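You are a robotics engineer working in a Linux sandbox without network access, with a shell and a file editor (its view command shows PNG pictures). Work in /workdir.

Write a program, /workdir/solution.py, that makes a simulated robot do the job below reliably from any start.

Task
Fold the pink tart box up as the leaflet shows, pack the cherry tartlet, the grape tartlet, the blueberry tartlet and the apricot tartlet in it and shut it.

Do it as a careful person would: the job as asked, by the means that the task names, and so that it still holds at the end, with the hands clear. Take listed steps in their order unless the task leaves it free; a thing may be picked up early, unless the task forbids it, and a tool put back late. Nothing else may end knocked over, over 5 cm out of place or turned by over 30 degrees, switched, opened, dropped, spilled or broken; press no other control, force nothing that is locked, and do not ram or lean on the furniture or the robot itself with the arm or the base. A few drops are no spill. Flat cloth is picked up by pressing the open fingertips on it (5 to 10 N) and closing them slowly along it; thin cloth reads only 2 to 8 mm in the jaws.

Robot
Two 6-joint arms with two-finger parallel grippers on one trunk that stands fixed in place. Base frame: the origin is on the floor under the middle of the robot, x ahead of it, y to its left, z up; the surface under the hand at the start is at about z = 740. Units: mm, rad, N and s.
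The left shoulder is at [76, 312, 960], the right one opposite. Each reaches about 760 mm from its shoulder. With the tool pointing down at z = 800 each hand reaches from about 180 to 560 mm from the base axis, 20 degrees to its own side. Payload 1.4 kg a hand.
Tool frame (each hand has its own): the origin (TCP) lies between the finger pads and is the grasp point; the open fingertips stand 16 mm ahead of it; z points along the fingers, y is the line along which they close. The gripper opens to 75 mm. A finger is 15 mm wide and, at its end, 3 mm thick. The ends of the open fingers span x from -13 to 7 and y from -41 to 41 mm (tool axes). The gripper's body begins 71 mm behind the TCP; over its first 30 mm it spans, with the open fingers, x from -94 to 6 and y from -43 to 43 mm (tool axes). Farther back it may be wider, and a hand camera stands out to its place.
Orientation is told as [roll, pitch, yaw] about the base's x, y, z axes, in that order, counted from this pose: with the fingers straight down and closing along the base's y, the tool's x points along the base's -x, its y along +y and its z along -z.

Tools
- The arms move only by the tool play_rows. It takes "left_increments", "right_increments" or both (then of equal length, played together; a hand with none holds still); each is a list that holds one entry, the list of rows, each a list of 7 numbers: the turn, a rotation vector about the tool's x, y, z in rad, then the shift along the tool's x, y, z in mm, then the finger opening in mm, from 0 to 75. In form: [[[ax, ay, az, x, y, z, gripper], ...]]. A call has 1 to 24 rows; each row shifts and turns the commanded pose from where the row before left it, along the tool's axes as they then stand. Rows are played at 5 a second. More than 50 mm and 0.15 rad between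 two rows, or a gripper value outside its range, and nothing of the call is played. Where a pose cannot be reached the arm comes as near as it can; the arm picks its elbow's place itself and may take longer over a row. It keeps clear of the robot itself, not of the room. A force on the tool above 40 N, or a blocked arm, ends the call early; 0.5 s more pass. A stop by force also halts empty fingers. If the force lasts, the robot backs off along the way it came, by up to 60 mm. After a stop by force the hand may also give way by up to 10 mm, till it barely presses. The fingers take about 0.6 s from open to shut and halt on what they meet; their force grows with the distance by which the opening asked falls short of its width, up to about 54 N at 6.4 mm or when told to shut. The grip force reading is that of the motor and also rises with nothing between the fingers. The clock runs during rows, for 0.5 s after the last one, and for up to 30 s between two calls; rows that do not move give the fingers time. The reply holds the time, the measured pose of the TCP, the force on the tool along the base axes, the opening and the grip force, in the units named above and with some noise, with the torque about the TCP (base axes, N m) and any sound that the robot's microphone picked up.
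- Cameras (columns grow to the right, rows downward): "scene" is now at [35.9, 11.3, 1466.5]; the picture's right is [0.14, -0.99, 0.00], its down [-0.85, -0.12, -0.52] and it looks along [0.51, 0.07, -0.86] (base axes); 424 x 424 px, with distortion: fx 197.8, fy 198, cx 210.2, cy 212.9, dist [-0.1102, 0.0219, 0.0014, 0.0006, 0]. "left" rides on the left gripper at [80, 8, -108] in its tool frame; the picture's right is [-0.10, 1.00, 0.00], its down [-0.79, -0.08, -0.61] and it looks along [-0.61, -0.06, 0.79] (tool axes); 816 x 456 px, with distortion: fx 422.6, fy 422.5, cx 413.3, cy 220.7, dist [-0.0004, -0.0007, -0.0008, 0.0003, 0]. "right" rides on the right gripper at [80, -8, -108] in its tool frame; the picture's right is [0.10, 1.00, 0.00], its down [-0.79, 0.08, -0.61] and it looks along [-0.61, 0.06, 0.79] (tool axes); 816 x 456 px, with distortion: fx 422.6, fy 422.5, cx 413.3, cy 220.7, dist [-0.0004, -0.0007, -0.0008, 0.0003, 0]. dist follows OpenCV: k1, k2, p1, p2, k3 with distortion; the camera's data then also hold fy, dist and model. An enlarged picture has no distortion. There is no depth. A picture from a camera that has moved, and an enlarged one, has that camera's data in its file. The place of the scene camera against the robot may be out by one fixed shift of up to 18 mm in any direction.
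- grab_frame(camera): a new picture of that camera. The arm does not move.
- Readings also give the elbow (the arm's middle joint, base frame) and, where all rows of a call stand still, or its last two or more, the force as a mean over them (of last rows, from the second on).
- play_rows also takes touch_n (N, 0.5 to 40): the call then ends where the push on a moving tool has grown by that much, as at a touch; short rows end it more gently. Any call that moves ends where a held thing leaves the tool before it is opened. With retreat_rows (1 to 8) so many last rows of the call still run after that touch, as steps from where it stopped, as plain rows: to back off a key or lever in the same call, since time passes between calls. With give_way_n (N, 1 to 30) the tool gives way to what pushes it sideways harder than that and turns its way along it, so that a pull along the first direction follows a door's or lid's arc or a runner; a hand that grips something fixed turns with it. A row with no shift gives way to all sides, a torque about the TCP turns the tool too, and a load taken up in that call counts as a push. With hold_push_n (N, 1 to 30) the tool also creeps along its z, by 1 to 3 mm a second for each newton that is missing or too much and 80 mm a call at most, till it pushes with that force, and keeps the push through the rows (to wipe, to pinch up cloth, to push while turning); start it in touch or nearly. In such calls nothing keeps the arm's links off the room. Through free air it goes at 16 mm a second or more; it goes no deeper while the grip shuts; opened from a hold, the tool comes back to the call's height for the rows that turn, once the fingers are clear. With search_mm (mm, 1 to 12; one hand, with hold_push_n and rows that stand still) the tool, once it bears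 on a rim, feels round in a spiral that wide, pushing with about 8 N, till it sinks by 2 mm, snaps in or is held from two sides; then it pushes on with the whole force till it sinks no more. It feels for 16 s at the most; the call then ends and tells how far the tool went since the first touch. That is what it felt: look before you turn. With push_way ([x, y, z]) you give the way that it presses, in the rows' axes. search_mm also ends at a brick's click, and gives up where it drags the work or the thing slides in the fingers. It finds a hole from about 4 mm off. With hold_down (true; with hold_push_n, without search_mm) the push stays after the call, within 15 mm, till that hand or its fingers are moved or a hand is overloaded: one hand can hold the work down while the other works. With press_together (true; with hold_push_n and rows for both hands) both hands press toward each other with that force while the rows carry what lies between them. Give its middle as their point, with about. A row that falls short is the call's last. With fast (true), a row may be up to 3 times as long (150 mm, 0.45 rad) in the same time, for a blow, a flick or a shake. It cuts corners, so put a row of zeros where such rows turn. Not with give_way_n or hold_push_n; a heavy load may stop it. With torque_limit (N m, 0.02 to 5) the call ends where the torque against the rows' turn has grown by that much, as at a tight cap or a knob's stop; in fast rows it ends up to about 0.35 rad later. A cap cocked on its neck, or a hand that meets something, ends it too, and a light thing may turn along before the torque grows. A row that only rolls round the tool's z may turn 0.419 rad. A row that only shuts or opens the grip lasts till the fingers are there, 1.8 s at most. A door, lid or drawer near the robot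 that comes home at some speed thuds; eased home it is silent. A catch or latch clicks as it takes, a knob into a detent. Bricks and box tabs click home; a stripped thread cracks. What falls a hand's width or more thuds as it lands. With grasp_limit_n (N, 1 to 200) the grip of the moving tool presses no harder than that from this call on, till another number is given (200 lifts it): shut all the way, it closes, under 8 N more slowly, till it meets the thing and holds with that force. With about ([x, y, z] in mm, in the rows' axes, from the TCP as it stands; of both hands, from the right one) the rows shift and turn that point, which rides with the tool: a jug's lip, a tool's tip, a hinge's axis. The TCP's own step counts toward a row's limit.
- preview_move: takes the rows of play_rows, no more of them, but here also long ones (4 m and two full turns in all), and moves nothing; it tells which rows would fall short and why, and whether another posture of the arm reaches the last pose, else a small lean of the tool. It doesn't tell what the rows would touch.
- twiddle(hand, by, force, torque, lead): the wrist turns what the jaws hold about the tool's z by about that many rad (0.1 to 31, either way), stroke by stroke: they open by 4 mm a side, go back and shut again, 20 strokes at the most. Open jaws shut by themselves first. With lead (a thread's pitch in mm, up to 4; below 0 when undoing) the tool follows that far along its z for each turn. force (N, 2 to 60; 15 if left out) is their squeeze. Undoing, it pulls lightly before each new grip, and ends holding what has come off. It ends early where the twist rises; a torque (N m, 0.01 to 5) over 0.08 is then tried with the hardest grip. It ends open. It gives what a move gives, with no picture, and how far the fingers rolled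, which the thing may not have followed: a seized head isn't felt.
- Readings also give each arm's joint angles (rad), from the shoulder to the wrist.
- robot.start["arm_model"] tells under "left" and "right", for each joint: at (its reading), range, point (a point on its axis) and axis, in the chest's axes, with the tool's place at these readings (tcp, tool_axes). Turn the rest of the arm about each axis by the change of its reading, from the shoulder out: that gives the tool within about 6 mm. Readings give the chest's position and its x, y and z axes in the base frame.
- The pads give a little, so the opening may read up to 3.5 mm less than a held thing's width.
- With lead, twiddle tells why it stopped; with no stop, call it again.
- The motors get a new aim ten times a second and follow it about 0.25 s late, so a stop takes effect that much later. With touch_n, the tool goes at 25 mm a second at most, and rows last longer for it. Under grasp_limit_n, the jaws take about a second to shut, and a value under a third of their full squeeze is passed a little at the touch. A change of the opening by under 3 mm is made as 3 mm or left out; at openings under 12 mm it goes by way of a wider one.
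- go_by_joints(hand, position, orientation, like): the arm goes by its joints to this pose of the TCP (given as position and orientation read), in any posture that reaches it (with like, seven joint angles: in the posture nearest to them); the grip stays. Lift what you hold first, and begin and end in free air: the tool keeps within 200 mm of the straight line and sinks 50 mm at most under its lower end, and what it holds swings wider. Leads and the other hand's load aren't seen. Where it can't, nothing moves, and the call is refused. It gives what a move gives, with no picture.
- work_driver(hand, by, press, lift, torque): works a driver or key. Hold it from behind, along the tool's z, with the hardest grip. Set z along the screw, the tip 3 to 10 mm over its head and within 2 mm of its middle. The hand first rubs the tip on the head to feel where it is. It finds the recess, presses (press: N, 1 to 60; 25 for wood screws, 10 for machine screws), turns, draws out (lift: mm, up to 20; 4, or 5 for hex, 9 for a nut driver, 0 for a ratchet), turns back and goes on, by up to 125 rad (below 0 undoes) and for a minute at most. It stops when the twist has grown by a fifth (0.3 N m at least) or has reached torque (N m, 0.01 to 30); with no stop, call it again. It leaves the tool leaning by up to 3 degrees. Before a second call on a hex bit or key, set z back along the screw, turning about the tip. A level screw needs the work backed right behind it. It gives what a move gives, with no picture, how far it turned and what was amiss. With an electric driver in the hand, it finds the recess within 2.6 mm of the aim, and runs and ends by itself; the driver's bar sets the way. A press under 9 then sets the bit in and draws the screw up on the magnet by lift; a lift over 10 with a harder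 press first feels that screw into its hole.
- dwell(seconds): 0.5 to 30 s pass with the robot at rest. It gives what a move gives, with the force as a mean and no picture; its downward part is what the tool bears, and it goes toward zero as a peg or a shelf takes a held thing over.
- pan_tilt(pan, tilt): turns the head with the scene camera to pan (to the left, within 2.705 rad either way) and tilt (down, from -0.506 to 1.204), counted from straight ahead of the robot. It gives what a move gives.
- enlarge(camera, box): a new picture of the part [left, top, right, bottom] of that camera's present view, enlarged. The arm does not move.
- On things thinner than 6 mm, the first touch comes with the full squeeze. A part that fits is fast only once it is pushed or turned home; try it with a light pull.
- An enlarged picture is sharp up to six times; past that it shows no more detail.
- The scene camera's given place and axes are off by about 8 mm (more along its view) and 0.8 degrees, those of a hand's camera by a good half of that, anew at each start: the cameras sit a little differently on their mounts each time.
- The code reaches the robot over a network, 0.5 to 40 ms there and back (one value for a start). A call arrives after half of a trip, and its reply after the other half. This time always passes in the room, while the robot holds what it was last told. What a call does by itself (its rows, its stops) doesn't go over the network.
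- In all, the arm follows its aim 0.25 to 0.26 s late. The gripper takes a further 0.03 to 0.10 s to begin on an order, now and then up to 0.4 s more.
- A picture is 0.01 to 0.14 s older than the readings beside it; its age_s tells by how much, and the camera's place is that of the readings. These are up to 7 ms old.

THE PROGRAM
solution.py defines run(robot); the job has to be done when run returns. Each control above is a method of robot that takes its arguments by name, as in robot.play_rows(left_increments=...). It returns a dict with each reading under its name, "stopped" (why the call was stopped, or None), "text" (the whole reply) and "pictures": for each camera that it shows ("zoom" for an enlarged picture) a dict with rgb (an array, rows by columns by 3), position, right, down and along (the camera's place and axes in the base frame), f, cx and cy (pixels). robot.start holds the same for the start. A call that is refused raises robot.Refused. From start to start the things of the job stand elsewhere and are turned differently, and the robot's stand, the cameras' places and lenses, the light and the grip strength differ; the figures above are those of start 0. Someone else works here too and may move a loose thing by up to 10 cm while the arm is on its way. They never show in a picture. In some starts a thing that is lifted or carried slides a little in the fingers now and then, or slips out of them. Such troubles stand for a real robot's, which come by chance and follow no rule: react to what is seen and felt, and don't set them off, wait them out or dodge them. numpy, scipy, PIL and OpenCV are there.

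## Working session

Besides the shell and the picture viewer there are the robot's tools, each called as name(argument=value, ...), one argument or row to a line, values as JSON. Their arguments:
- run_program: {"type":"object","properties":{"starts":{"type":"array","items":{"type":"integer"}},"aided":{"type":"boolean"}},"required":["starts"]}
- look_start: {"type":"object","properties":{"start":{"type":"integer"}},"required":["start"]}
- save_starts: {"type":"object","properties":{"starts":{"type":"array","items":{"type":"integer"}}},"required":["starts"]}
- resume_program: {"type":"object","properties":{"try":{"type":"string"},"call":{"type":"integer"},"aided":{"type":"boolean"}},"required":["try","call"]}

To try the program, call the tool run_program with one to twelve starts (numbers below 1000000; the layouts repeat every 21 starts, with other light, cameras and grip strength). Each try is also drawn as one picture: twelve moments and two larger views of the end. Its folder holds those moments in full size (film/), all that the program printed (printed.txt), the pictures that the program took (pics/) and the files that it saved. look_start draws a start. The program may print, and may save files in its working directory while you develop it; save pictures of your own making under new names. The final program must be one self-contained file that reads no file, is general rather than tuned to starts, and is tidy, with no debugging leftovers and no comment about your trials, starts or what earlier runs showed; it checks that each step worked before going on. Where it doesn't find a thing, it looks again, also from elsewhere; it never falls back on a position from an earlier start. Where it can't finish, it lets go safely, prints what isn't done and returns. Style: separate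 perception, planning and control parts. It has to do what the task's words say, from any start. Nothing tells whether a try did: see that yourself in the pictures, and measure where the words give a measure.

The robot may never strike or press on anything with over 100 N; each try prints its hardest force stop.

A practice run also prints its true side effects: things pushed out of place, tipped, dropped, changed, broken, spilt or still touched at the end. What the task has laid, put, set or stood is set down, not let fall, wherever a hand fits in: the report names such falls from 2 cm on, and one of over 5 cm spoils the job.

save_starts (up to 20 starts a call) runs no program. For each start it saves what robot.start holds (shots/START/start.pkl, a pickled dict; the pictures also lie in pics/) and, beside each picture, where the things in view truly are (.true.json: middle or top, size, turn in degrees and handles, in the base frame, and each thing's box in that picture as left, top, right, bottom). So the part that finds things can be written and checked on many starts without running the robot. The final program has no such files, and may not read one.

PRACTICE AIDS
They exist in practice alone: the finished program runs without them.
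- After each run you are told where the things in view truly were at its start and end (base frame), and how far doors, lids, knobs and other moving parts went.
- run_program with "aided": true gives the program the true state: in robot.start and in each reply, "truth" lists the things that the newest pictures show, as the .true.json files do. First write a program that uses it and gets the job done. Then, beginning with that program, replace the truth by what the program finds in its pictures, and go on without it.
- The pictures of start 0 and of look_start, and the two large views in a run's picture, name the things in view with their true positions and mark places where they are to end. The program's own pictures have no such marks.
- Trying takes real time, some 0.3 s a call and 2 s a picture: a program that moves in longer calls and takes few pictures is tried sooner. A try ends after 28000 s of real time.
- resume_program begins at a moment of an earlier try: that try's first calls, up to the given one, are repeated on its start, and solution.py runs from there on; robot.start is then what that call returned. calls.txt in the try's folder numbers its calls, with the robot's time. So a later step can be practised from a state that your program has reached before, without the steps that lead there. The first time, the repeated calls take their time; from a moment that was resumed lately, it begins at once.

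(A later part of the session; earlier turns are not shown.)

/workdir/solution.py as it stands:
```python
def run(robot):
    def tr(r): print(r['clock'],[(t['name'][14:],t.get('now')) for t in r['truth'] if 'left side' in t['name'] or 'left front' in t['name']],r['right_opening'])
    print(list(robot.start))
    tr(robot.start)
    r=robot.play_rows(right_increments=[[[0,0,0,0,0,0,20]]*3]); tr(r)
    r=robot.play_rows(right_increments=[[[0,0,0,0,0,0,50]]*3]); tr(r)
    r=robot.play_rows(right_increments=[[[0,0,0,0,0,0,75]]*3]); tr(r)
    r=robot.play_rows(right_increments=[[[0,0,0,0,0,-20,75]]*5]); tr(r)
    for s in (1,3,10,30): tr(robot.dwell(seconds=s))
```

```bash
cd /workdir && ls && wc -l src/*.py dev/*.py && cat src/a_geometry.py
```

```text
dev
mk.sh
pics
runs
shots
solution.py
src
start0
tmp
  219 src/a_geometry.py
  355 src/b_perception.py
  183 src/c_control.py
   26 dev/an1.py
   39 dev/an2.py
   93 dev/dbg.py
   43 dev/dry.py
   36 dev/e.py
   60 dev/fing.py
   68 dev/flat.py
   44 dev/kin.py
   75 dev/lib0.py
   22 dev/mont.py
   14 dev/reach.py
   25 dev/util.py
 1302 total
"""Fold the pink tart box, pack the four tartlets in it and shut it.

Units are mm, rad, N and s.  Box axes: x across the box (away from the robot), y towards its
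front wall, z up from the table.  Panels are described as they lie in the flat blank.
"""
import cv2
import numpy as np
from scipy.ndimage import map_coordinates
from scipy.spatial.transform import Rotation

# ======================================================================================
# Geometry
# ======================================================================================

TABLE = 740.0
EX, EY, EZ = np.eye(3)
HANDS = ("left", "right")
POINTING_DOWN = np.diag([-1.0, 1.0, -1.0])


class Failed(Exception):
    """A step could not be done."""


def vec(*values):
    return np.array(values, float)


def unit(v):
    v = np.asarray(v, float)
    return v / np.maximum(np.linalg.norm(v, axis=-1, keepdims=True), 1e-12)


def cross(a, b):
    return a[..., [1, 2, 0]] * b[..., [2, 0, 1]] - a[..., [2, 0, 1]] * b[..., [1, 2, 0]]


def turn(v):
    """Rotation matrix of a rotation vector."""
    return cv2.Rodrigues(np.asarray(v, float))[0]


def turn_of(matrix):
    """Rotation vector of a rotation matrix."""
    return Rotation.from_matrix(matrix).as_rotvec()


def pose(rotation=np.eye(3), position=(0, 0, 0)):
    matrix = np.eye(4)
    matrix[:3, :3], matrix[:3, 3] = rotation, position
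    return matrix


def turn_about(point, v):
    rotation = turn(v)
    return pose(rotation, point - rotation @ point)


def apply(matrix, points):
    return np.asarray(points, float) @ matrix[:3, :3].T + matrix[:3, 3]


def axes(z, x):
    """Rotation with the given z axis and its x axis as near to x as can be."""
    z = unit(z)
    x = unit(np.asarray(x, float) - z * np.dot(x, z))
    return np.stack([x, cross(z, x), z], 1)


def blend(a, b, share):
    """The pose that lies that share of the way from a to b."""
    rotation = a[:3, :3] @ turn(share * turn_of(a[:3, :3].T @ b[:3, :3]))
    return pose(rotation, a[:3, 3] + share * (b[:3, 3] - a[:3, 3]))


def hinge_twist(point, axis):
    """Motion (shift of the origin, turn) made by a unit turn about an axis through a point."""
    return np.concatenate([cross(point, axis), axis], -1)


def rigid_twists(point, frame=np.eye(3)):
    """Six twists: shifts along the frame's axes, then turns about them through the point."""
    return np.vstack([np.hstack([frame.T, np.zeros((3, 3))]), hinge_twist(point[None], frame.T)])


# ======================================================================================
# The box
# ======================================================================================

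CARD = 3.0
HALF_WIDTH, HALF_LENGTH, HEIGHT = 81.5, 86.5, 49.0


class Panel:
    """One stiff piece of the blank.  Its outline starts and ends on the crease it hangs from."""

    def __init__(self, name, parent, pivot, axis, outline, creases=()):
        self.name, self.parent = name, parent
        self.pivot, self.axis = vec(*pivot, CARD / 2), vec(*axis, 0)
        self.outline = np.array(outline, float)
        self.cuts = [(a, b) for i, (a, b) in enumerate(zip(self.outline, self.outline[1:])) if i not in creases]
        hull = cv2.convexHull(self.outline.astype(np.float32))[:, 0].astype(float)
        self.middle = hull.mean(0)
        normals = unit(np.roll(hull, -1, 0) - hull)[:, ::-1] * [1, -1]
        self.normals = normals * np.sign(((hull - self.middle) * normals).sum(1))[:, None]
        self.limits = (hull * self.normals).sum(1)

    def outside(self, points):
        """How far points of the blank's plane lie outside the panel (below 0 within it)."""
        return (points[..., :2] @ self.normals.T - self.limits).max(-1)


def make_panels():
    def mirrored(half):
        return half + [(-x, y) for x, y in half[::-1]]

    panels = [
        Panel("base", None, (0, 0), (0, 0), mirrored([(81.5, -86.5), (81.5, 86.5)]), range(3)),
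        Panel("front", "base", (0, 86.5), (1, 0), mirrored([(81.5, 86.5), (82.9, 92), (82.9, 136.8)]), [0, 2, 4]),
        Panel("rim", "front", (0, 135.5), (1, 0), mirrored([(78.3, 135.5), (78.3, 142.5)]), range(3)),
        Panel("inner", "rim", (0, 142.5), (1, 0),
              mirrored([(78.3, 142.5), (75.8, 189.8), (62, 189.8), (60.5, 192.7), (29, 192.7), (27.5, 189.8)])),
        Panel("back", "base", (0, -86.5), (-1, 0), mirrored([(81.7, -86.5), (81.7, -135.5)]), [1]),
        Panel("lid", "back", (0, -135.5), (-1, 0), mirrored([(77.7, -135.5), (77.7, -298.5)]), range(3)),
        Panel("flap", "lid", (0, -298.5), (-1, 0), mirrored([(72, -298.5), (61, -340)]))]
    for side, s in (("far", 1), ("near", -1)):
        def placed(points):
            return [(s * x, y) for x, y in points]

        panels += [
            Panel(f"{side} side", "base", (s * 81.5, 0), (0, -s),
                  placed([(81.5, 84), (130.3, 84), (130.3, -84), (81.5, -84)]), [0, 2]),
            Panel(f"{side} front ear", f"{side} side", (0, 83.5), (1, 0),
                  placed([(84.6, 83.5), (84.6, 143.6), (118, 143.6), (128.4, 123.6), (128.4, 83.5)])),
            Panel(f"{side} back ear", f"{side} side", (0, -83.5), (-1, 0),
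                  placed([(85, -83.5), (85, -139.4), (119, -139.4), (128.7, -119.5), (128.7, -83.5)])),
            Panel(f"{side} wing", "lid", (s * 77, 0), (0, -s),
                  placed([(77.7, -142), (85, -144), (93, -150.5), (101, -159), (109, -171), (118.3, -186.5),
                          (118.3, -276.3), (77.7, -291.5)]))]
    return {panel.name: panel for panel in panels}


PANELS = make_panels()
HINGES = [name for name in PANELS if name != "base"]
SLOTS = [np.array([(s * 26.3, 78), (s * 63.2, 78), (s * 63.2, 82.7), (s * 26.3, 82.7), (s * 26.3, 78)]) for s in (1, -1)]


def lineage(name):
    """The hinges that move a panel."""
    return [] if name == "base" else lineage(PANELS[name].parent) + [name]


def fold(base, angles):
    """For each panel the pose that takes it from the flat blank to where it is."""
    poses = {"base": base}
    for name in HINGES:
        panel = PANELS[name]
        poses[name] = poses[panel.parent] @ turn_about(panel.pivot, panel.axis * angles.get(name, 0.0))
    return poses


# ======================================================================================
# The arms
# ======================================================================================

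TIP = vec(3, 0, 15)


class Chain:
    """Kinematics of one arm.  Poses are those of the TCP."""

    USED = [0, 1, 3, 4, 5, 6]

    def __init__(self, start, hand):
        model = start["arm_model"][hand]
        chest = vec(*start["chest position"])
        self.zero = vec(*model["at"])[self.USED]
        self.low, self.high = np.array(model["range"])[self.USED].T
        self.points = np.array(model["point"])[self.USED] + chest
        self.axes = unit(np.array(model["axis"])[self.USED])
        self.tool = pose(axes(model["tool_axes"][2], model["tool_axes"][0]), model["tcp"] + chest)

    def links(self, q):
        """The tool's pose, and a point and the direction of each joint's axis."""
        moved, points, directions = np.eye(4), np.empty((6, 3)), np.empty((6, 3))
        for j in range(6):
            points[j], directions[j] = apply(moved, self.points[j]), moved[:3, :3] @ self.axes[j]
            moved = moved @ turn_about(self.points[j], self.axes[j] * (q[j] - self.zero[j]))
        return moved @ self.tool, points, directions

    def forward(self, q):
        return self.links(q)[0]

    def solve(self, goal, q):
        """Joint angles near q for a pose, and what is left of the miss (about mm)."""
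        q = np.array(q, float)
        for _ in range(40):
            tool, points, directions = self.links(q)
            miss = np.r_[(goal[:3, 3] - tool[:3, 3]) / 200, turn_of(goal[:3, :3] @ tool[:3, :3].T)]
            if np.abs(miss).max() < 5e-5:
                break
            jacobian = np.vstack([cross(directions, tool[:3, 3] - points).T / 200, directions.T])
            step = np.linalg.solve(jacobian.T @ jacobian + 1e-4 * np.eye(6), jacobian.T @ miss)
            q = q + step * min(1.0, 0.4 / np.abs(step).max())
        return q, 200 * np.linalg.norm(miss)

    def guess(self, goal):
        """A posture from which solve finds the usual, elbow-up solution."""
        dx, dy = goal[:2, 3] - self.points[0, :2]
        return vec(np.arctan2(dy, dx) * self.axes[0, 2], 0.8, 1.3, 0.6, 1.57, 0.0)

    def margin(self, q):
        """How far the nearest joint is from its end."""
        return min((q - self.low).min(), (self.high - q).min())

    def torques(self, q, force, point=TIP, moment=(0, 0, 0)):
        """Joint torques (N m) that make a point of the tool push with a force, and twist with a moment."""
        tool, points, directions = self.links(q)
        return cross(directions, apply(tool, point) - points) @ force / 1000 + directions @ moment
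```

```bash
cd /workdir && cat src/b_perception.py
```

```text
# ======================================================================================
# Perception
# ======================================================================================

class Camera:
    """A picture with its lens.  The pose's axes are right, down and along."""

    def __init__(self, picture):
        self.rgb = np.asarray(picture["rgb"])
        self.focal = vec(picture["f"], picture.get("fy") or picture["f"])
        self.centre = vec(picture["cx"], picture["cy"])
        dist = picture.get("dist")
        self.dist = np.zeros(5) if dist is None else vec(*dist)
        self.given = pose(axes(picture["along"], picture["right"]), picture["position"])
        self.pose = self.given

    def project(self, points):
        local = (points - self.pose[:3, 3]) @ self.pose[:3, :3]
        depth = np.maximum(local[..., 2], 1.0)
        x, y = local[..., 0] / depth, local[..., 1] / depth
        k1, k2, p1, p2, k3 = self.dist
        r2 = np.minimum(x * x + y * y, 4.0)
        gain = 1 + r2 * (k1 + r2 * (k2 + r2 * k3))
        bent = np.stack([x * gain + 2 * p1 * x * y + p2 * (r2 + 2 * x * x),
                         y * gain + p1 * (r2 + 2 * y * y) + 2 * p2 * x * y], -1)
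        return bent * self.focal + self.centre

    def slopes(self, points):
        """Pixels per mm of each point's motion along x, y and z."""
        at = self.project(points)
        return np.stack([self.project(points + 0.1 * axis) - at for axis in np.eye(3)], -1) / 0.1

    def shows(self, pixels, border=3):
        height, width = self.rgb.shape[:2]
        return ((pixels > border) & (pixels < vec(width, height) - 1 - border)).all(-1)


def sample(image, pixels, order=1):
    return map_coordinates(image, [pixels[..., 1], pixels[..., 0]], order=order, mode="nearest")


def image_normals(slopes, tangents, outward):
    along = unit(np.einsum("nij,nj->ni", slopes, tangents))
    normals = along[:, ::-1] * [1, -1]
    return normals * np.sign((normals * np.einsum("nij,nj->ni", slopes, outward)).sum(1))[:, None]


def find_drops(image, pixels, normals, reach, blocked=None):
    """Along each normal, within its reach: where the image falls most steeply, and by how much."""
    steps = np.arange(-np.ceil(reach.max()) - 1.5, np.ceil(reach.max()) + 1.6, 0.5)
    lines = pixels[:, None] + normals[:, None] * steps[:, None]
    beside = 1.5 * normals[:, None, ::-1] * [1, -1]
    profile = (sample(image, lines - beside) + sample(image, lines) + sample(image, lines + beside)) / 3
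    drops, steps = profile[:, :-4] - profile[:, 4:], steps[2:-2]
    if blocked is not None:
        drops = drops * (1 - sample(blocked, lines[:, 2:-2], 0))
    favour = np.clip(1 - 0.5 * (steps / (reach[:, None] + 0.5)) ** 2, 0, 1) * (np.abs(steps) <= reach[:, None])
    best = np.clip((drops * favour).argmax(1), 1, len(steps) - 2)
    before, peak, after = (drops[np.arange(len(best)), best + k] for k in (-1, 0, 1))
    shift = np.clip(0.5 * (before - after) / np.minimum(before - 2 * peak + after, -1e-6), -1, 1)
    return steps[best] + 0.5 * shift, np.where(peak >= np.maximum(before, after), peak, 0.0)


def points_along(a, b, spacing, inset=1.5):
    length = np.linalg.norm(b - a)
    count = int((length - 2 * inset) / spacing + 0.6)
    shares = (inset + (np.arange(count) + 0.5) / max(count, 1) * (length - 2 * inset)) / length
    return a + shares[:, None] * (b - a)


def make_edge_points():
    """Points on the blank's cut edges and creases: place, direction, outward normal, panel, edge, kind."""
    rows = []

    def add(name, a, b, outward, crease):
        for point in points_along(a, b, 5.0):
            rows.append((*point, CARD / 2, *unit(b - a), 0, *outward, 0, list(PANELS).index(name), add.edge, crease))
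        add.edge += 1

    add.edge = 0
    for panel in PANELS.values():
        for a, b in panel.cuts:
            normal = unit(b - a)[::-1] * [1, -1]
            add(panel.name, a, b, normal * np.sign(normal @ (a - panel.middle)), 0)
        if panel.parent:
            a, b = (vec(*p, 0) - panel.pivot for p in panel.outline[[0, -1]])
            a, b = (panel.pivot[:2] + panel.axis[:2] * (p @ panel.axis) for p in (a, b))
            normal = panel.axis[1::-1] * [1, -1]
            add(panel.name, a, b, normal * np.sign(normal @ (a - panel.middle)), 1)
    for slot in SLOTS:
        for a, b in zip(slot, slot[1:]):
            add("base", a, b, unit(slot[:4].mean(0) - (a + b) / 2), 0)
    rows = np.array(rows)
    return rows[:, :3], rows[:, 3:6], rows[:, 6:9], rows[:, 9].astype(int), rows[:, 10].astype(int), rows[:, 11] > 0


EDGE_AT, EDGE_ALONG, EDGE_OUT, EDGE_PANEL, EDGE_ID, EDGE_IS_CREASE = make_edge_points()
MOVED_BY = np.array([[hinge in lineage(name) for hinge in HINGES] for name in PANELS])
PARENT_OF = np.array([list(PANELS).index(panel.parent or "base") for panel in PANELS.values()])


def panels_hit(poses, eye, points):
    """For each panel and sight line: how far behind the point the line meets the panel (nan: not at all)."""
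    behind = np.full((len(PANELS), len(points)), np.nan)
    for i, (name, panel) in enumerate(PANELS.items()):
        rotation, origin = poses[name][:3, :3], poses[name][:3, 3]
        start, ends = (eye - origin) @ rotation, (points - origin) @ rotation
        ways = unit(ends - start)
        travel = (CARD / 2 - start[2]) / np.where(np.abs(ways[:, 2]) < 1e-6, 1e-6, ways[:, 2])
        hit = (panel.outside(start + ways * travel[:, None]) < 0) & (travel > 0)
        behind[i, hit] = (travel - np.linalg.norm(ends - start, axis=1))[hit]
    return behind


def visible_edges(poses, eye):
    """The box's edge points that an eye sees with card on their inner side and something else outside."""
    placed = np.array(list(poses.values()))
    rotations = placed[EDGE_PANEL, :3, :3]
    points = np.einsum("nij,nj->ni", rotations, EDGE_AT) + placed[EDGE_PANEL, :3, 3]
    along, outward = (np.einsum("nij,nj->ni", rotations, v) for v in (EDGE_ALONG, EDGE_OUT))
    view = unit(eye - points)
    facing = (rotations[:, :, 2] * view).sum(1)
    cut_shows = ((outward * view).sum(1) > 0.15) & ~EDGE_IS_CREASE
    across = unit(cross(along, view))
    across *= np.sign((across * outward).sum(1))[:, None]
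    parent_inward = np.einsum("nij,nj->ni", placed[PARENT_OF[EDGE_PANEL], :3, :3], EDGE_OUT)
    on_skyline = (parent_inward * across).sum(1) < 0.05
    points = points + CARD / 2 * np.where(EDGE_IS_CREASE[:, None], across, np.sign(facing)[:, None] * rotations[:, :, 2])
    own = np.arange(len(PANELS))[:, None] == EDGE_PANEL
    before = np.where(own, np.nan, panels_hit(poses, eye, points - 1.5 * across))
    beyond = np.where(own, np.nan, panels_hit(poses, eye, points + 2.0 * across))
    hidden = (before < -2.5).any(0) | (beyond < -2.5).any(0)
    against_card = (beyond > -2.5).any(0)
    usable = (np.abs(facing) > 0.2) & ~hidden & (cut_shows | ~against_card) & (on_skyline | ~EDGE_IS_CREASE)
    return np.flatnonzero(usable), points[usable], along[usable], across[usable]


def finger_edges(opening):
    """Points, directions and outward normals of the fingers' outline as their own camera sees it."""
    pieces = [((6.5, 2.36, 13.3), (6.5, 6.37, -9.3), 8, EY), ((6.5, 6.97, -12.3), (6.5, 23.56, -52), 10, EY),
              ((6.5, 0.9, 14.26), (6.5, 2.1, 14.26), 3, EZ)]
    if opening > 50:
        pieces += [((-8.68, 0, 12.26), (-19.25, 0, 0.1), 5, -EY), ((-20.25, 0, -1.9), (-42.23, 0, -35), 8, -EY)]
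    rows = [np.r_[(point + EY * opening / 2) * side, np.subtract(b, a) * side, outward * side]
            for side in (vec(1, 1, 1), vec(1, -1, 1)) for a, b, count, outward in pieces
            for point in np.linspace(a, b, count)]
    return np.split(np.array(rows), 3, axis=1)


def card_brightness(rgb):
    """An image in which the pink card is brighter than the table, its own cut edges and the robot."""
    rgb = rgb.astype(np.float32)
    return cv2.GaussianBlur(rgb[..., 2] - 0.45 * rgb[..., 1], (0, 0), 0.8)


def robot_shapes(tool, joints, opening):
    """Convex pieces that enclose one arm, as (corners, padding)."""
    def block(xs, ys, zs):
        return apply(tool, [(x, y, z) for x in xs for y in ys for z in zs])

    shapes = [(block((-94, 6), (-48, 48), (-101, -60)), 3), (apply(tool, [(-44, 0, -95), (-44, 0, -175)]), 35),
              (apply(tool, [(-20, 0, -125), (80, 0, -120)]), 14), (apply(tool, [(80, 0, -110)]), 24),
              (joints[4:6], 50), (joints[3:5], 55), (joints[2:4], 50), (joints[1:3], 55)]
    for s in (1, -1):
        finger = [(7, 0, 15), (-8, 0, 15), (7, 3, 15), (-8, 3, 15), (7, 0, -62), (7, 27, -62), (-70, 0, -62), (-70, 27, -62)]
        shapes.append((apply(tool, (finger + EY * opening / 2) * [1, s, 1]), 2))
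    return shapes


def paint_shapes(camera, shapes):
    mask = np.zeros(camera.rgb.shape[:2], np.uint8)
    for corners, padding in shapes:
        cloud = (corners[:, None] + padding * np.vstack([np.eye(3), -np.eye(3), unit(np.indices((2, 2, 2)).reshape(3, -1).T - 0.5)])).reshape(-1, 3)
        depth = (cloud - camera.pose[:3, 3]) @ camera.pose[:3, 2]
        if (depth > 15).sum() >= 3:
            pixels = np.clip(camera.project(cloud[depth > 15]), -8000, 8000).astype(np.int32)
            cv2.fillConvexPoly(mask, cv2.convexHull(pixels), 1)
    return mask


class Tracker:
    """Kalman filter over the arms' and cameras' errors and the box's place and crease angles."""

    def __init__(self, chains):
        self.chains = chains
        spreads = {"head": [12] * 3 + [0.012] * 3, "box": [20, 20, 0.1, 0.0005, 0.0005, 0.05], "creases": [0.002] * len(HINGES)}
        for hand in HANDS:
            spreads.update({(hand, "joints"): [0.03] * 6, (hand, "wobble"): WOBBLE,
                            (hand, "base"): [8, 8, 5, 0.015, 0.015, 0.002], (hand, "mount"): [4] * 3 + [0.007] * 3})
        ends = np.cumsum([len(spread) for spread in spreads.values()])
        self.part = {key: np.arange(end - len(spread), end) for (key, spread), end in zip(spreads.items(), ends)}
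        self.cov = np.diag(np.concatenate(list(spreads.values())) ** 2)
        self.x = np.zeros(len(self.cov))
        self.x[self.part["box"][2]] = TABLE
        self.seen_at = {hand: np.zeros(6) for hand in HANDS}

    def get(self, *key):
        return self.x[self.part[key if len(key) > 1 else key[0]]]

    # ---- what is believed ----

    def box(self):
        values = self.get("box")
        return pose(turn(EZ * values[5]) @ turn([*values[3:5], 0]), values[:3])

    def angles(self):
        return dict(zip(HINGES, self.get("creases")))

    def panels(self):
        return fold(self.box(), self.angles())

    def arm_errors(self, hand, q):
        """The arm's true base pose, and what to add to its joint readings near posture q."""
        base = self.get(hand, "base")
        lasting = np.exp(-np.linalg.norm(q - self.seen_at[hand]) / WOBBLE_REACH)
        return (pose(position=base[:3]) @ turn_about(self.chains[hand].points[0], base[3:]),
                self.get(hand, "joints") + lasting * self.get(hand, "wobble"))

    def links(self, hand, q):
        base, offsets = self.arm_errors(hand, q)
        tool, points, directions = self.chains[hand].links(q + offsets)
        return base @ tool, apply(base, points), directions @ base[:3, :3].T

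    def solve(self, hand, goal, near):
        """Joint readings at which the tool truly stands at a pose, and the miss."""
        base, offsets = self.arm_errors(hand, near)
        q, miss = self.chains[hand].solve(np.linalg.inv(base) @ goal, near + offsets)
        return q - self.arm_errors(hand, q - offsets)[1], miss

    def mount(self, hand):
        s = 1 if hand == "left" else -1
        error = self.get(hand, "mount")
        return pose(turn(error[3:]) @ axes((-0.609, -0.06 * s, 0.791), (-0.097 * s, 0.995, 0)), vec(80, 8 * s, -108) + error[:3])

    def place(self, camera, source, q=None):
        """Set a camera's pose to the believed one; return the filter's entries that move it, and their twists."""
        if source == "head":
            error = self.get("head")
            camera.pose = pose(position=error[:3]) @ turn_about(camera.given[:3, 3], error[3:]) @ camera.given
            return self.part["head"], rigid_twists(camera.pose[:3, 3])
        tool, points, directions = self.links(source, q)
        camera.pose = tool @ self.mount(source)
        joints = hinge_twist(points, directions)
        return (np.concatenate([self.part[source, key] for key in ("joints", "wobble", "base", "mount")]),
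                np.vstack([joints, joints, rigid_twists(points[0]), rigid_twists(camera.pose[:3, 3], tool[:3, :3])]))

    # ---- what has been done ----

    def reset(self, index, value, spread):
        self.x[index] = value
        self.cov[index, :] = self.cov[:, index] = 0
        self.cov[index, index] = np.square(spread)

    def expect(self, crease, angle, spread):
        self.reset(self.part["creases"][HINGES.index(crease)], angle, spread)

    def box_may_move(self, shift, twist, by=(0, 0, 0)):
        index = self.part["box"][[0, 1, 5]]
        self.x[index] += by
        self.cov[index, index] += np.square([shift, shift, twist])

    def arm_moved(self, hand, q):
        lasting = np.exp(-np.linalg.norm(q - self.seen_at[hand]) / WOBBLE_REACH) * 0.9
        index = self.part[hand, "wobble"]
        self.x[index] *= lasting
        self.cov[index, :] *= lasting
        self.cov[:, index] *= lasting
        self.cov[index, index] += (1 - lasting ** 2) * WOBBLE ** 2
        self.seen_at[hand] = q.copy()

    # ---- what is seen ----

    def update(self, measure, reaches):
        """Iterated, robust update.  measure(reach, cov) gives rows of (jacobian, miss, spread, weight)."""
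        prior, information = self.x.copy(), np.linalg.inv(self.cov)
        total = information
        for reach in reaches:
            jacobian, miss, spread, weight = measure(reach)
            step = np.zeros_like(prior)
            for scale in (max(1.0, reach / 2), max(1.0, reach / 4), max(1.0, reach / 8)):
                left = (miss - jacobian @ step) / spread
                weights = weight / (spread * scale) ** 2 / (1 + (left / (1.5 * scale)) ** 2) ** 2
                total = information + jacobian.T @ (jacobian * weights[:, None])
                step = np.linalg.solve(total, jacobian.T @ (weights * miss) - information @ (self.x - prior))
            self.x = self.x + step
        self.cov = np.linalg.inv(total)
        self.cov = (self.cov + self.cov.T) / 2
        return np.abs(miss - jacobian @ step) < 2.5 * spread

    def see_fingers(self, camera, hand, opening):
        """Find how the hand's camera sits from the outline of its own fingers."""
        darkness = -cv2.GaussianBlur(camera.rgb.astype(np.float32).mean(2), (0, 0), 0.7)
        points, along, outward = finger_edges(opening)

        def measure(reach):
            camera.pose = self.mount(hand)
            slopes = camera.slopes(points)
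            normals = image_normals(slopes, along, outward)
            miss, drop = find_drops(darkness, camera.project(points), normals, np.full(len(points), reach))
            pull = np.einsum("ni,nij->nj", normals, slopes)
            jacobian = np.zeros((len(points), len(self.x)))
            jacobian[:, self.part[hand, "mount"]] = -np.hstack([pull, cross(points, pull)]) @ rigid_twists(camera.pose[:3, 3]).T
            return jacobian, miss, np.full(len(points), 0.5), 0.5 * (drop > 15)

        return self.update(measure, (35, 25, 15, 8, 4, 2, 2)).mean()

    def see_box(self, camera, source, q, shapes):
        """Fit the box's edges in a picture.  Returns the share of the edge points in view that were found."""
        if source != "head":
            self.arm_moved(source, q)
        self.place(camera, source, q)
        image = card_brightness(camera.rgb)
        blocked = paint_shapes(camera, shapes)
        doubt = self.cov.copy()
        last = {}

        def measure(reach):
            entries, twists = self.place(camera, source, q)
            poses = self.panels()
            index, points, along, outward = visible_edges(poses, camera.pose[:3, 3])
            pixels = camera.project(points)
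            depth = (points - camera.pose[:3, 3]) @ camera.pose[:3, 2]
            keep = camera.shows(pixels) & (depth > 30) & (sample(blocked, pixels, 0) == 0)
            index, points, along, outward, pixels, depth = (v[keep] for v in (index, points, along, outward, pixels, depth))
            jacobian = np.zeros((len(index), len(self.x)))
            if len(index) == 0:
                last.update(index=index, found=np.zeros(0, bool), pixels=pixels, normals=pixels, miss=depth)
                return jacobian, depth, depth, depth
            slopes = camera.slopes(points)
            normals = image_normals(slopes, along, outward)
            pull = np.einsum("ni,nij->nj", normals, slopes)
            lines = np.hstack([pull, cross(points, pull)])
            creases = np.array([hinge_twist(apply(poses[name], PANELS[name].pivot), poses[name][:3, :3] @ PANELS[name].axis)
                                for name in HINGES])
            jacobian[:, entries] = -lines @ twists.T
            jacobian[:, self.part["box"]] = lines @ rigid_twists(poses["base"][:3, 3]).T
            jacobian[:, self.part["creases"]] = lines @ creases.T * MOVED_BY[EDGE_PANEL[index]]
            spread = np.hypot(0.4, np.where(EDGE_IS_CREASE[index], 0.6, 0.25) * camera.focal[0] / depth)
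            unsure = np.sqrt(np.einsum("ni,ij,nj->n", jacobian, doubt, jacobian))
            miss, drop = find_drops(image, pixels, normals, np.minimum(3 * unsure + 3 * spread, reach + spread), blocked)
            found = drop > 6
            crowd = np.bincount(EDGE_ID[index], found)[EDGE_ID[index]]
            last.update(index=index, found=found, pixels=pixels, normals=normals, miss=miss)
            return jacobian, miss, spread, found / (1 + crowd / 4)

        fits = self.update(measure, (45, 30, 20, 12, 7, 4, 2, 2)) & last["found"]
        self.place(camera, source, q)
        self.last_fit = dict(last, fits=fits)
        return fits.sum() / max(len(fits), 1), fits.sum()


WOBBLE = vec(0.0015, 0.0015, 0.002, 0.003, 0.003, 0.003)
WOBBLE_REACH = 0.8
```

```bash
cd /workdir && cat src/c_control.py && cat dev/dbg.py && cat dev/e.py && cat mk.sh
```

```text
# ======================================================================================
# Control
# ======================================================================================

STIFFNESS = vec(80, 80, 80, 10, 10, 10)
BACKLASH = vec(0.0033, 0.0012, 0.0005, 0.0015, 0.0024, 0.0022)
SLUGGISH = vec(0, 0, 0, 0.5, 0.5, 0.5)
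ROW_TIME = 0.2


class Step:
    """A waypoint: the tool's true pose, the opening, the force to push with, and the speed (mm/s) to get there."""

    def __init__(self, tool, opening=None, push=(0, 0, 0), speed=100.0, rows=1, point=TIP, twist=(0, 0, 0)):
        self.tool, self.opening, self.speed, self.rows, self.point = tool, opening, speed, rows, point
        self.push = np.r_[push, twist + cross(tool[:3, :3] @ (point - TIP), vec(*push)) / 1000]


class Arm:
    """What is known of one arm: its readings, its commanded posture and its joints' friction."""

    def __init__(self, start, hand):
        self.hand, self.chain = hand, Chain(start, hand)
        self.ahead = vec(0.005, 0.019, 0.008, 0.012, 0.0145, 0.012)
        self.astern = -vec(0.005, 0.025, 0.018, 0.014, 0.0145, 0.012)
        self.command = self.chain.zero.copy()
        self.lead, self.push = np.zeros(6), np.zeros(6)
        self.read(start)
        self.goal, self.grip = self.q.copy(), min(75.0, self.opening)

    def read(self, reply):
        rotation = Rotation.from_euler("xyz", reply[f"{self.hand}_orientation"]).as_matrix() @ POINTING_DOWN
        rough = vec(*reply[f"{self.hand}_joint angles"])[Chain.USED]
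        self.motors = self.chain.solve(pose(rotation, reply[f"{self.hand}_position"]), rough)[0]
        self.strain = self.command - self.motors
        self.q = self.motors - BACKLASH * self.leaning(self.strain)
        self.opening = reply[f"{self.hand}_opening"]
        self.force = vec(*reply[f"{self.hand}_contact_force"])

    def leaning(self, strain):
        return np.clip((2 * strain - self.ahead - self.astern) / (0.7 * (self.ahead - self.astern)), -1, 1)

    def command_for(self, goal, push, following):
        """The posture to command so that the arm, trailing by its friction, comes to the goal and pushes."""
        self.lead = np.clip(self.lead + 6 * (goal - self.goal), self.astern, self.ahead)
        self.goal, self.push = goal, push
        goal = goal + SLUGGISH * (following - goal)
        return goal + self.lead + BACKLASH * self.leaning(self.lead) + self.chain.torques(goal, push[:3], TIP, push[3:]) / STIFFNESS

    def learn_friction(self, moved):
        """After a move in free air, in which each joint last went by moved."""
        for bound, going in ((self.ahead, moved > 0.008), (self.astern, moved < -0.008)):
            going &= np.abs(self.strain - bound) < 0.015
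            bound[going] += 0.2 * (self.strain - bound)[going]
        self.ahead, self.astern = np.maximum(self.ahead, 0.002), np.minimum(self.astern, -0.002)

    def rows_to(self, command, opening, pieces):
        """Rows for play_rows that take the commanded pose to that of the given posture."""
        before, after, rows = self.chain.forward(self.command), self.chain.forward(command), []
        rotation = turn_of(before[:3, :3].T @ after[:3, :3]) / pieces
        shift = (after[:3, 3] - before[:3, 3]) / pieces
        for k in range(pieces):
            rows.append([*rotation.tolist(), *(shift @ before[:3, :3] @ turn(k * rotation)).tolist(), float(opening)])
        self.command, self.grip = command, opening
        return rows

    def pieces_to(self, command):
        step = np.linalg.inv(self.chain.forward(self.command)) @ self.chain.forward(command)
        return int(max(np.linalg.norm(step[:3, 3]) / 48, np.linalg.norm(turn_of(step[:3, :3])) / 0.145)) + 1


class Motion:
    """Moves both arms through true poses."""

    def __init__(self, robot):
        self.robot = robot
        self.arms = {hand: Arm(robot.start, hand) for hand in HANDS}
        self.tracker = Tracker({hand: arm.chain for hand, arm in self.arms.items()})

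    def call(self, control, **arguments):
        reply = getattr(self.robot, control)(**arguments)
        for arm in self.arms.values():
            arm.read(reply)
        return reply

    def tool(self, hand):
        """Where the tool truly is."""
        return self.tracker.links(hand, self.arms[hand].q)[0]

    def aim(self, hand):
        """Where the tool was last sent."""
        return self.tracker.links(hand, self.arms[hand].goal)[0]

    def posture(self, hand, tool, near=None):
        """Joint angles for a true pose, or None where the arm cannot get there."""
        chain = self.arms[hand].chain
        q, miss = self.tracker.solve(hand, tool, chain.guess(tool) if near is None else near)
        if near is None:
            q, miss = self.tracker.solve(hand, tool, (q + np.pi) % (2 * np.pi) - np.pi)
        return q if miss < 1 and chain.margin(q) > 0.04 else None

    def jump(self, hand, q):
        """Go to a posture by the robot's own planner, which also makes the commanded pose known."""
        arm = self.arms[hand]
        goal = arm.chain.forward(q)
        arm.command = q.copy()
        self.call("go_by_joints", hand=hand, position=goal[:3, 3].tolist(), like=np.insert(q, 2, 0).tolist(),
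                  orientation=Rotation.from_matrix(goal[:3, :3] @ POINTING_DOWN).as_euler("xyz").tolist())
        arm.goal, arm.lead, arm.push = arm.q.copy(), arm.strain.copy(), np.zeros(6)

    def track_of(self, hand, steps):
        """Posture, push and opening for each row of straight moves through the steps."""
        arm = self.arms[hand]
        q, push, opening, tool, track = arm.goal, arm.push, arm.grip, self.aim(hand), []
        for step in steps:
            way = max(np.linalg.norm(apply(step.tool, TIP) - apply(tool, TIP)),
                      180 * np.linalg.norm(turn_of(tool[:3, :3].T @ step.tool[:3, :3])))
            count = max(step.rows, int(np.ceil(way / (step.speed * ROW_TIME) - 0.2)))
            opening, lead = opening if step.opening is None else step.opening, pose(position=step.point)
            for share in np.arange(1, count + 1) / count:
                q = self.posture(hand, blend(tool @ lead, step.tool @ lead, share) @ np.linalg.inv(lead), q)
                if q is None:
                    raise Failed(f"the {hand} arm cannot reach {np.round(step.tool[:3, 3])}")
                track.append((q, push + share * (step.push - push), opening))
            tool, push = step.tool, step.push
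        return track

    def swing_of(self, hand, q, opening=None):
        """The track of a move by the joints, easing off at its end."""
        arm = self.arms[hand]
        way = np.linalg.norm(arm.chain.forward(q)[:3, 3] - arm.chain.forward(arm.goal)[:3, 3])
        count = int(max(way / 32, np.abs(q - arm.goal).max() / 0.11)) + 2
        shares = 1 - (1 - np.arange(1, count + 1) / count) ** 1.3
        return [(arm.goal + share * (q - arm.goal), np.zeros(6), arm.grip if opening is None else opening) for share in shares]

    def play(self, tracks, free=False, **options):
        """Play the hands' tracks together.  free tells that they touch nothing."""
        length = max(len(track) for track in tracks.values())
        rows = {hand: [] for hand in tracks}
        moved = {hand: np.zeros(6) for hand in tracks}
        commands = []
        for k in range(length):
            due = {}
            for hand, track in tracks.items():
                arm = self.arms[hand]
                q, push, opening = track[min(k, len(track) - 1)]
                if k < len(track):
                    moved[hand] = q - arm.goal
                due[hand] = np.clip(arm.command_for(q, push, track[min(k + 1, len(track) - 1)][0]), arm.chain.low + 0.02, arm.chain.high - 0.02), opening
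            pieces = max(self.arms[hand].pieces_to(due[hand][0]) for hand in due)
            for hand in due:
                rows[hand] += self.arms[hand].rows_to(*due[hand], pieces)
            commands += [{hand: due[hand][0] for hand in due}] * pieces
        for first in range(0, len(commands), 24):
            reply = self.call("play_rows", **{f"{hand}_increments": [rows[hand][first:first + 24]] for hand in rows}, **options)
            short = [f"{key}: {reply[key]}" for key in reply if "as far as the arm can" in key]
            if reply["stopped"] or short:
                raise Failed(f"a move was cut short ({reply['stopped'] or short[0]})")
        if free:
            for hand in tracks:
                self.arms[hand].learn_friction(moved[hand])

    def move(self, hand, *steps, **options):
        self.play({hand: self.track_of(hand, steps)}, **options)

    def settle(self, hand, tool, within=1.2, tries=4):
        """In free air: bring the fingertips to within that distance of where the pose has them."""
        arm = self.arms[hand]
        for attempt in range(tries + 1):
            miss = np.linalg.norm(apply(tool, TIP) - apply(self.tool(hand), TIP))
            goal = self.posture(hand, tool, arm.q)
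            if miss < within or attempt == tries or goal is None:
                return miss
            error = goal - arm.q
            lever = np.abs(arm.chain.torques(arm.q, unit(apply(tool, TIP) - apply(self.tool(hand), TIP)))) * 1000
            going = np.abs(error) * np.maximum(lever, 100) > 0.4
            slack = np.where(error > 0, np.maximum(arm.ahead, arm.strain), np.minimum(arm.astern, arm.strain))
            arm.lead = np.where(going, slack, arm.strain)
            command = np.where(going, goal + slack + BACKLASH * np.sign(error), arm.command)
            arm.goal = goal
            self.call("play_rows", **{f"{hand}_increments": [arm.rows_to(command, arm.grip, arm.pieces_to(command))]})


# ---- development only ----
import pickle, time, os, builtins
def print(*a):
    with open('out.txt','a') as f: builtins.print(*a,file=f)
TN={'near side':'right side','far side':'left side','near front ear':'right front ear','far front ear':'left front ear','near back ear':'right back ear','far back ear':'left back ear','front':'front wall','rim':'wall top','inner':'inner wall','back':'back wall','lid':'lid','flap':'lid flap','near wing':'right lid wing','far wing':'left lid wing'}
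def ab(n): return ''.join(w[0] for w in n.split()).upper() if ' ' in n else n
class Log:
    def __init__(s,robot):
        s.r=robot; s.log=[]; s.start=robot.start; s.Refused=robot.Refused; s.truth={}; s.clock=0; s.n=0; s.take(robot.start)
    def take(s,r):
        s.now={t['name']:t for t in r.get('truth') or []}; s.truth.update(s.now); s.clock=r.get('clock',s.clock)
    def __getattr__(s,n):
        f=getattr(s.r,n)
        def g(**k):
            r=f(**k); s.take(r); s.n+=1
            e={a:b for a,b in r.items() if a not in('pictures','text')}
            s.log.append((n,k,e))
            return r
        return g
    def save(s): pickle.dump(s.log,open('log.pkl','wb'))
    def tr(s):
        b=s.now.get('pink tart box'); o=''
        if b: o=f"box({b['centre'][0]:.0f},{b['centre'][1]:.0f},{b['centre'][2]:.0f}) y{(b['yaw']%360)-180:.0f} t{b['tilt']} "
        for k,v in TN.items():
            t=s.now.get('pink tart box '+v)
            if t and abs(t['now'])>0.4: o+=f"{ab(k)}={t['now']:.1f} "
        return o
def overlay(T,cam,name):
    im=np.ascontiguousarray(cam.rgb.copy()); f=T.last_fit
    for p,ok in zip(f['pixels'],f['fits']): cv2.circle(im,tuple(np.round(p).astype(int)),1,(0,255,0) if ok else (0,0,255),-1)
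    cv2.imwrite(name+'.jpg',im[...,::-1],[cv2.IMWRITE_JPEG_QUALITY,88])
def at_tip(p,R): return pose(R,np.asarray(p,float)-R@TIP)
def PT(D,p,z,x,tip):
    R=axes(z,x); return D.T.box()@pose(R,np.asarray(p,float)-R@np.asarray(tip,float))
def sh(D,h,tip,tag=''):
    a=D.M.arms[h]; Bi=np.linalg.inv(D.T.box())
    print(f'#{D.R.n} {tag} {h[0]} tip{np.round(apply(Bi@D.M.tool(h),tip),1)} F{np.round(a.force,1)} g{a.opening:.1f}/{D.R.log[-1][2].get(h+'_grip_force')} | {D.R.tr()}')
class Dev:
    def __init__(s,robot):
        s.R=robot; s.M=Motion(robot); s.T=s.M.tracker; s.head=None; s.dry=type(robot.r).__name__=='Fake'
    def shapes(s,source):
        out=[]
        for h,a in s.M.arms.items():
            tool,pts,_=s.T.links(h,a.q); sh=robot_shapes(tool,pts,a.opening)
            out+=sh if h!=source else [sh[0]]+sh[-2:]
        return out
    def look(s,h,fingers=False,fit=True):
        if s.dry: return
        cam=Camera(s.R.grab_frame(camera=h)['pictures'][h]); a=s.M.arms[h]
        if fingers: print('  fingers',h,round(s.T.see_fingers(cam,h,a.opening),2),np.round(s.T.get(h,'mount')[:3],1))
        if not fit: return
        r=s.T.see_box(cam,h,a.q,s.shapes(h)); overlay(s.T,cam,f'o{s.R.n:04d}_{h}')
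        print(f'  look#{s.R.n} {h} {r[0]:.2f} {r[1]} | {s.est()}')
    def est(s):
        b=s.T.get('box'); return f'est({b[0]:.1f},{b[1]:.1f}) y{np.degrees(b[5]):.1f} '+' '.join(f'{ab(k)}={np.degrees(v):.0f}' for k,v in s.T.angles().items() if abs(v)>0.01)
    def zoom(s,p,half,fit=True):
        if s.dry: return
        if s.head is None: s.head=Camera(s.R.grab_frame(camera='scene')['pictures']['scene'])
        u=s.head.project(np.asarray(p,float)); u=np.clip(u,half,423-half)
        cam=Camera(s.R.enlarge(camera='scene',box=[int(u[0]-half),int(u[1]-half),int(u[0]+half),int(u[1]+half)])['pictures']['zoom'])
        if fit:
            r=s.T.see_box(cam,'head',None,s.shapes('head')); overlay(s.T,cam,f'o{s.R.n:04d}_head')
            print(f'  zoom#{s.R.n} {r[0]:.2f} {r[1]} | {s.est()}')
    def B(s,p): return apply(s.T.box(),p)
    def tip(s,h): return apply(np.linalg.inv(s.T.box()),apply(s.M.tool(h),TIP))
    def P(s,p,z,x): return s.T.box()@at_tip(p,axes(z,x))
    def swing(s,h,tool,opening=None):
        q=s.M.posture(h,tool)
        if q is None: raise Failed(f'{h} no posture {np.round(tool[:3,3])}')
        s.M.play({h:s.M.swing_of(h,q,opening)},free=True)
    def show(s,h,tag=''):
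        a=s.M.arms[h]; aim=apply(np.linalg.inv(s.T.box()),apply(s.M.aim(h),TIP))
        print(f'#{s.R.n} {tag} {h[0]} tip{np.round(s.tip(h),1)} aim{np.round(aim)} F{np.round(a.force)} g{a.opening:.0f} | {s.R.tr()}')
    def start(s):
        b=s.R.truth['pink tart box']['centre']; s.T.reset(s.T.part['box'][[0,1,5]],[b[0],b[1],0],[.3,.3,.001])
        for h,sg in (('left',1),('right',-1)):
            tool=pose(turn([0,-0.1,0])@POINTING_DOWN,[230,sg*430,950]); s.M.jump(h,s.M.posture(h,tool))
        s.R.pan_tilt(pan=float(np.arctan2(b[1]-30,b[0]-36)),tilt=1.05)
        s.zoom(s.B([0,-70,0]),80); s.zoom(s.B([0,20,0]),48)
    def calibrate(s,hands=HANDS):
        for h,views in (('right',[([-60,-60,100],[.1,.1,-1],[-1,0,0]),([-40,0,70],[.3,.2,-1],[-.3,-1,0]),([-60,-20,70],[.1,.3,-1],[-.5,1,0])]),
                        ('left',[([-40,100,100],[.3,-.3,-1],[-1,0.3,0]),([-40,70,70],[.3,-.5,-1],[0,1,0]),([-60,80,70],[.4,-.3,-1],[-1,-0.4,0])])):
            if h not in hands: continue
            for k,v in enumerate(views):
                s.swing(h,s.P(*v),75); s.look(h,k==0)
            s.swing(h,s.P([-130,-200 if h=='right' else 250,170],[.1,0,-1],[-1,0,0]),0)
def run(robot):
    np.set_printoptions(precision=2,suppress=True,linewidth=200)
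    R=Log(robot)
    try: exp(Dev(R))
    finally: R.save()
def hinge_frame(D,name,at):
    """x: outwards over the flat child, y: along the crease, z: up; origin on the table under the crease"""
    p=PANELS[name]; out=cross(EZ,p.axis); o=p.pivot*[1,1,0]+np.abs(p.axis)*at
    return D.T.panels()[p.parent]@pose(axes(EZ,out),o)

def pinch(D,h,name,at,width,N,top,F,th0):
    M=D.M
    def P(phi,w,X,zz):
        r=np.radians(phi); R=axes([np.sin(r),0,-np.cos(r)],[0,sg,0]); return hinge_frame(D,name,at)@pose(R,vec(X,0,zz)-R@A(w))
    A=lambda w: vec(3,-sg*w/2,15)
    best=[]
    for sg in (1,-1):
        qs=[M.posture(h,P(phi,60,-10,3)) for phi in (0,top)]
        best.append(-1 if any(q is None for q in qs) else min(M.arms[h].chain.margin(q) for q in qs))
    sg=(1,-1)[int(np.argmax(best))]
    def st(tag):
        a=M.arms[h]; Hi=np.linalg.inv(hinge_frame(D,name,at))@M.tool(h); w=a.opening
        print(f'#{D.R.n} {tag} A{np.round(apply(Hi,A(w)),1)} B{np.round(apply(Hi,A(-w)),1)} F{np.round(a.force)} g{w:.1f}/{D.R.log[-1][2].get(h+"_grip_force")} | {D.R.tr()}')
    print('==',name,N,top,F,sg,np.round(best,2))
    a0=13; w0=min(75,width*np.cos(np.radians(th0))+a0+8)
    D.swing(h,P(-3,w0,-a0,70),w0); D.look(h)
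    M.move(h,Step(P(-3,w0,-a0,14),speed=50),free=True); st('near')
    dn=[0,0,-N]
    M.move(h,Step(P(-3.5,w0,-a0,2),speed=20),Step(P(-3.5,w0,-a0,3),push=dn,point=A(w0-15),rows=3)); st('down')
    M.move(h,Step(P(-3.5,w0-8,-a0+4,4),0,push=dn,point=A(w0-15),rows=7),grasp_limit_n=F); st('shut'); w=M.arms[h].opening
    X=apply(np.linalg.inv(hinge_frame(D,name,at))@M.tool(h),A(w))[0]
    M.move(h,Step(P(top,w,X,5),push=dn,point=A(w),rows=int(top/7)+1)); st('up')
    w=M.arms[h].opening
    M.move(h,Step(P(top,w,X,6),point=A(w),rows=1),Step(P(top,w,X,16),point=A(w)),Step(P(top,w,X,18),min(75,w+20),point=A(w),rows=3),Step(P(top/2,75,X-15,90),75,speed=80),grasp_limit_n=200); st('off')
    D.T.box_may_move(5,0.03); D.T.expect(name,np.radians(D.R.truth['pink tart box '+TN[name]]['now']),0.1); D.look(h); print('      ',D.R.tr())
def exp(D):
    M=D.M; D.start(); D.calibrate(['right'])
    name='far side'; now=lambda: D.R.truth['pink tart box left side']['now']
    for top,F in ((18,14),(26,12),(36,10),(45,10),(50,10),(50,10)):
        pinch(D,'right',name,0,49,20,top,F,now())
    M.call('dwell',seconds=30); print(D.R.tr())
#!/bin/bash
cd /workdir; cat src/[a-z]_*.py dev/dbg.py dev/e.py > solution.py; python3 -c "import ast;ast.parse(open('solution.py').read())" && python3 solution.py; date
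```

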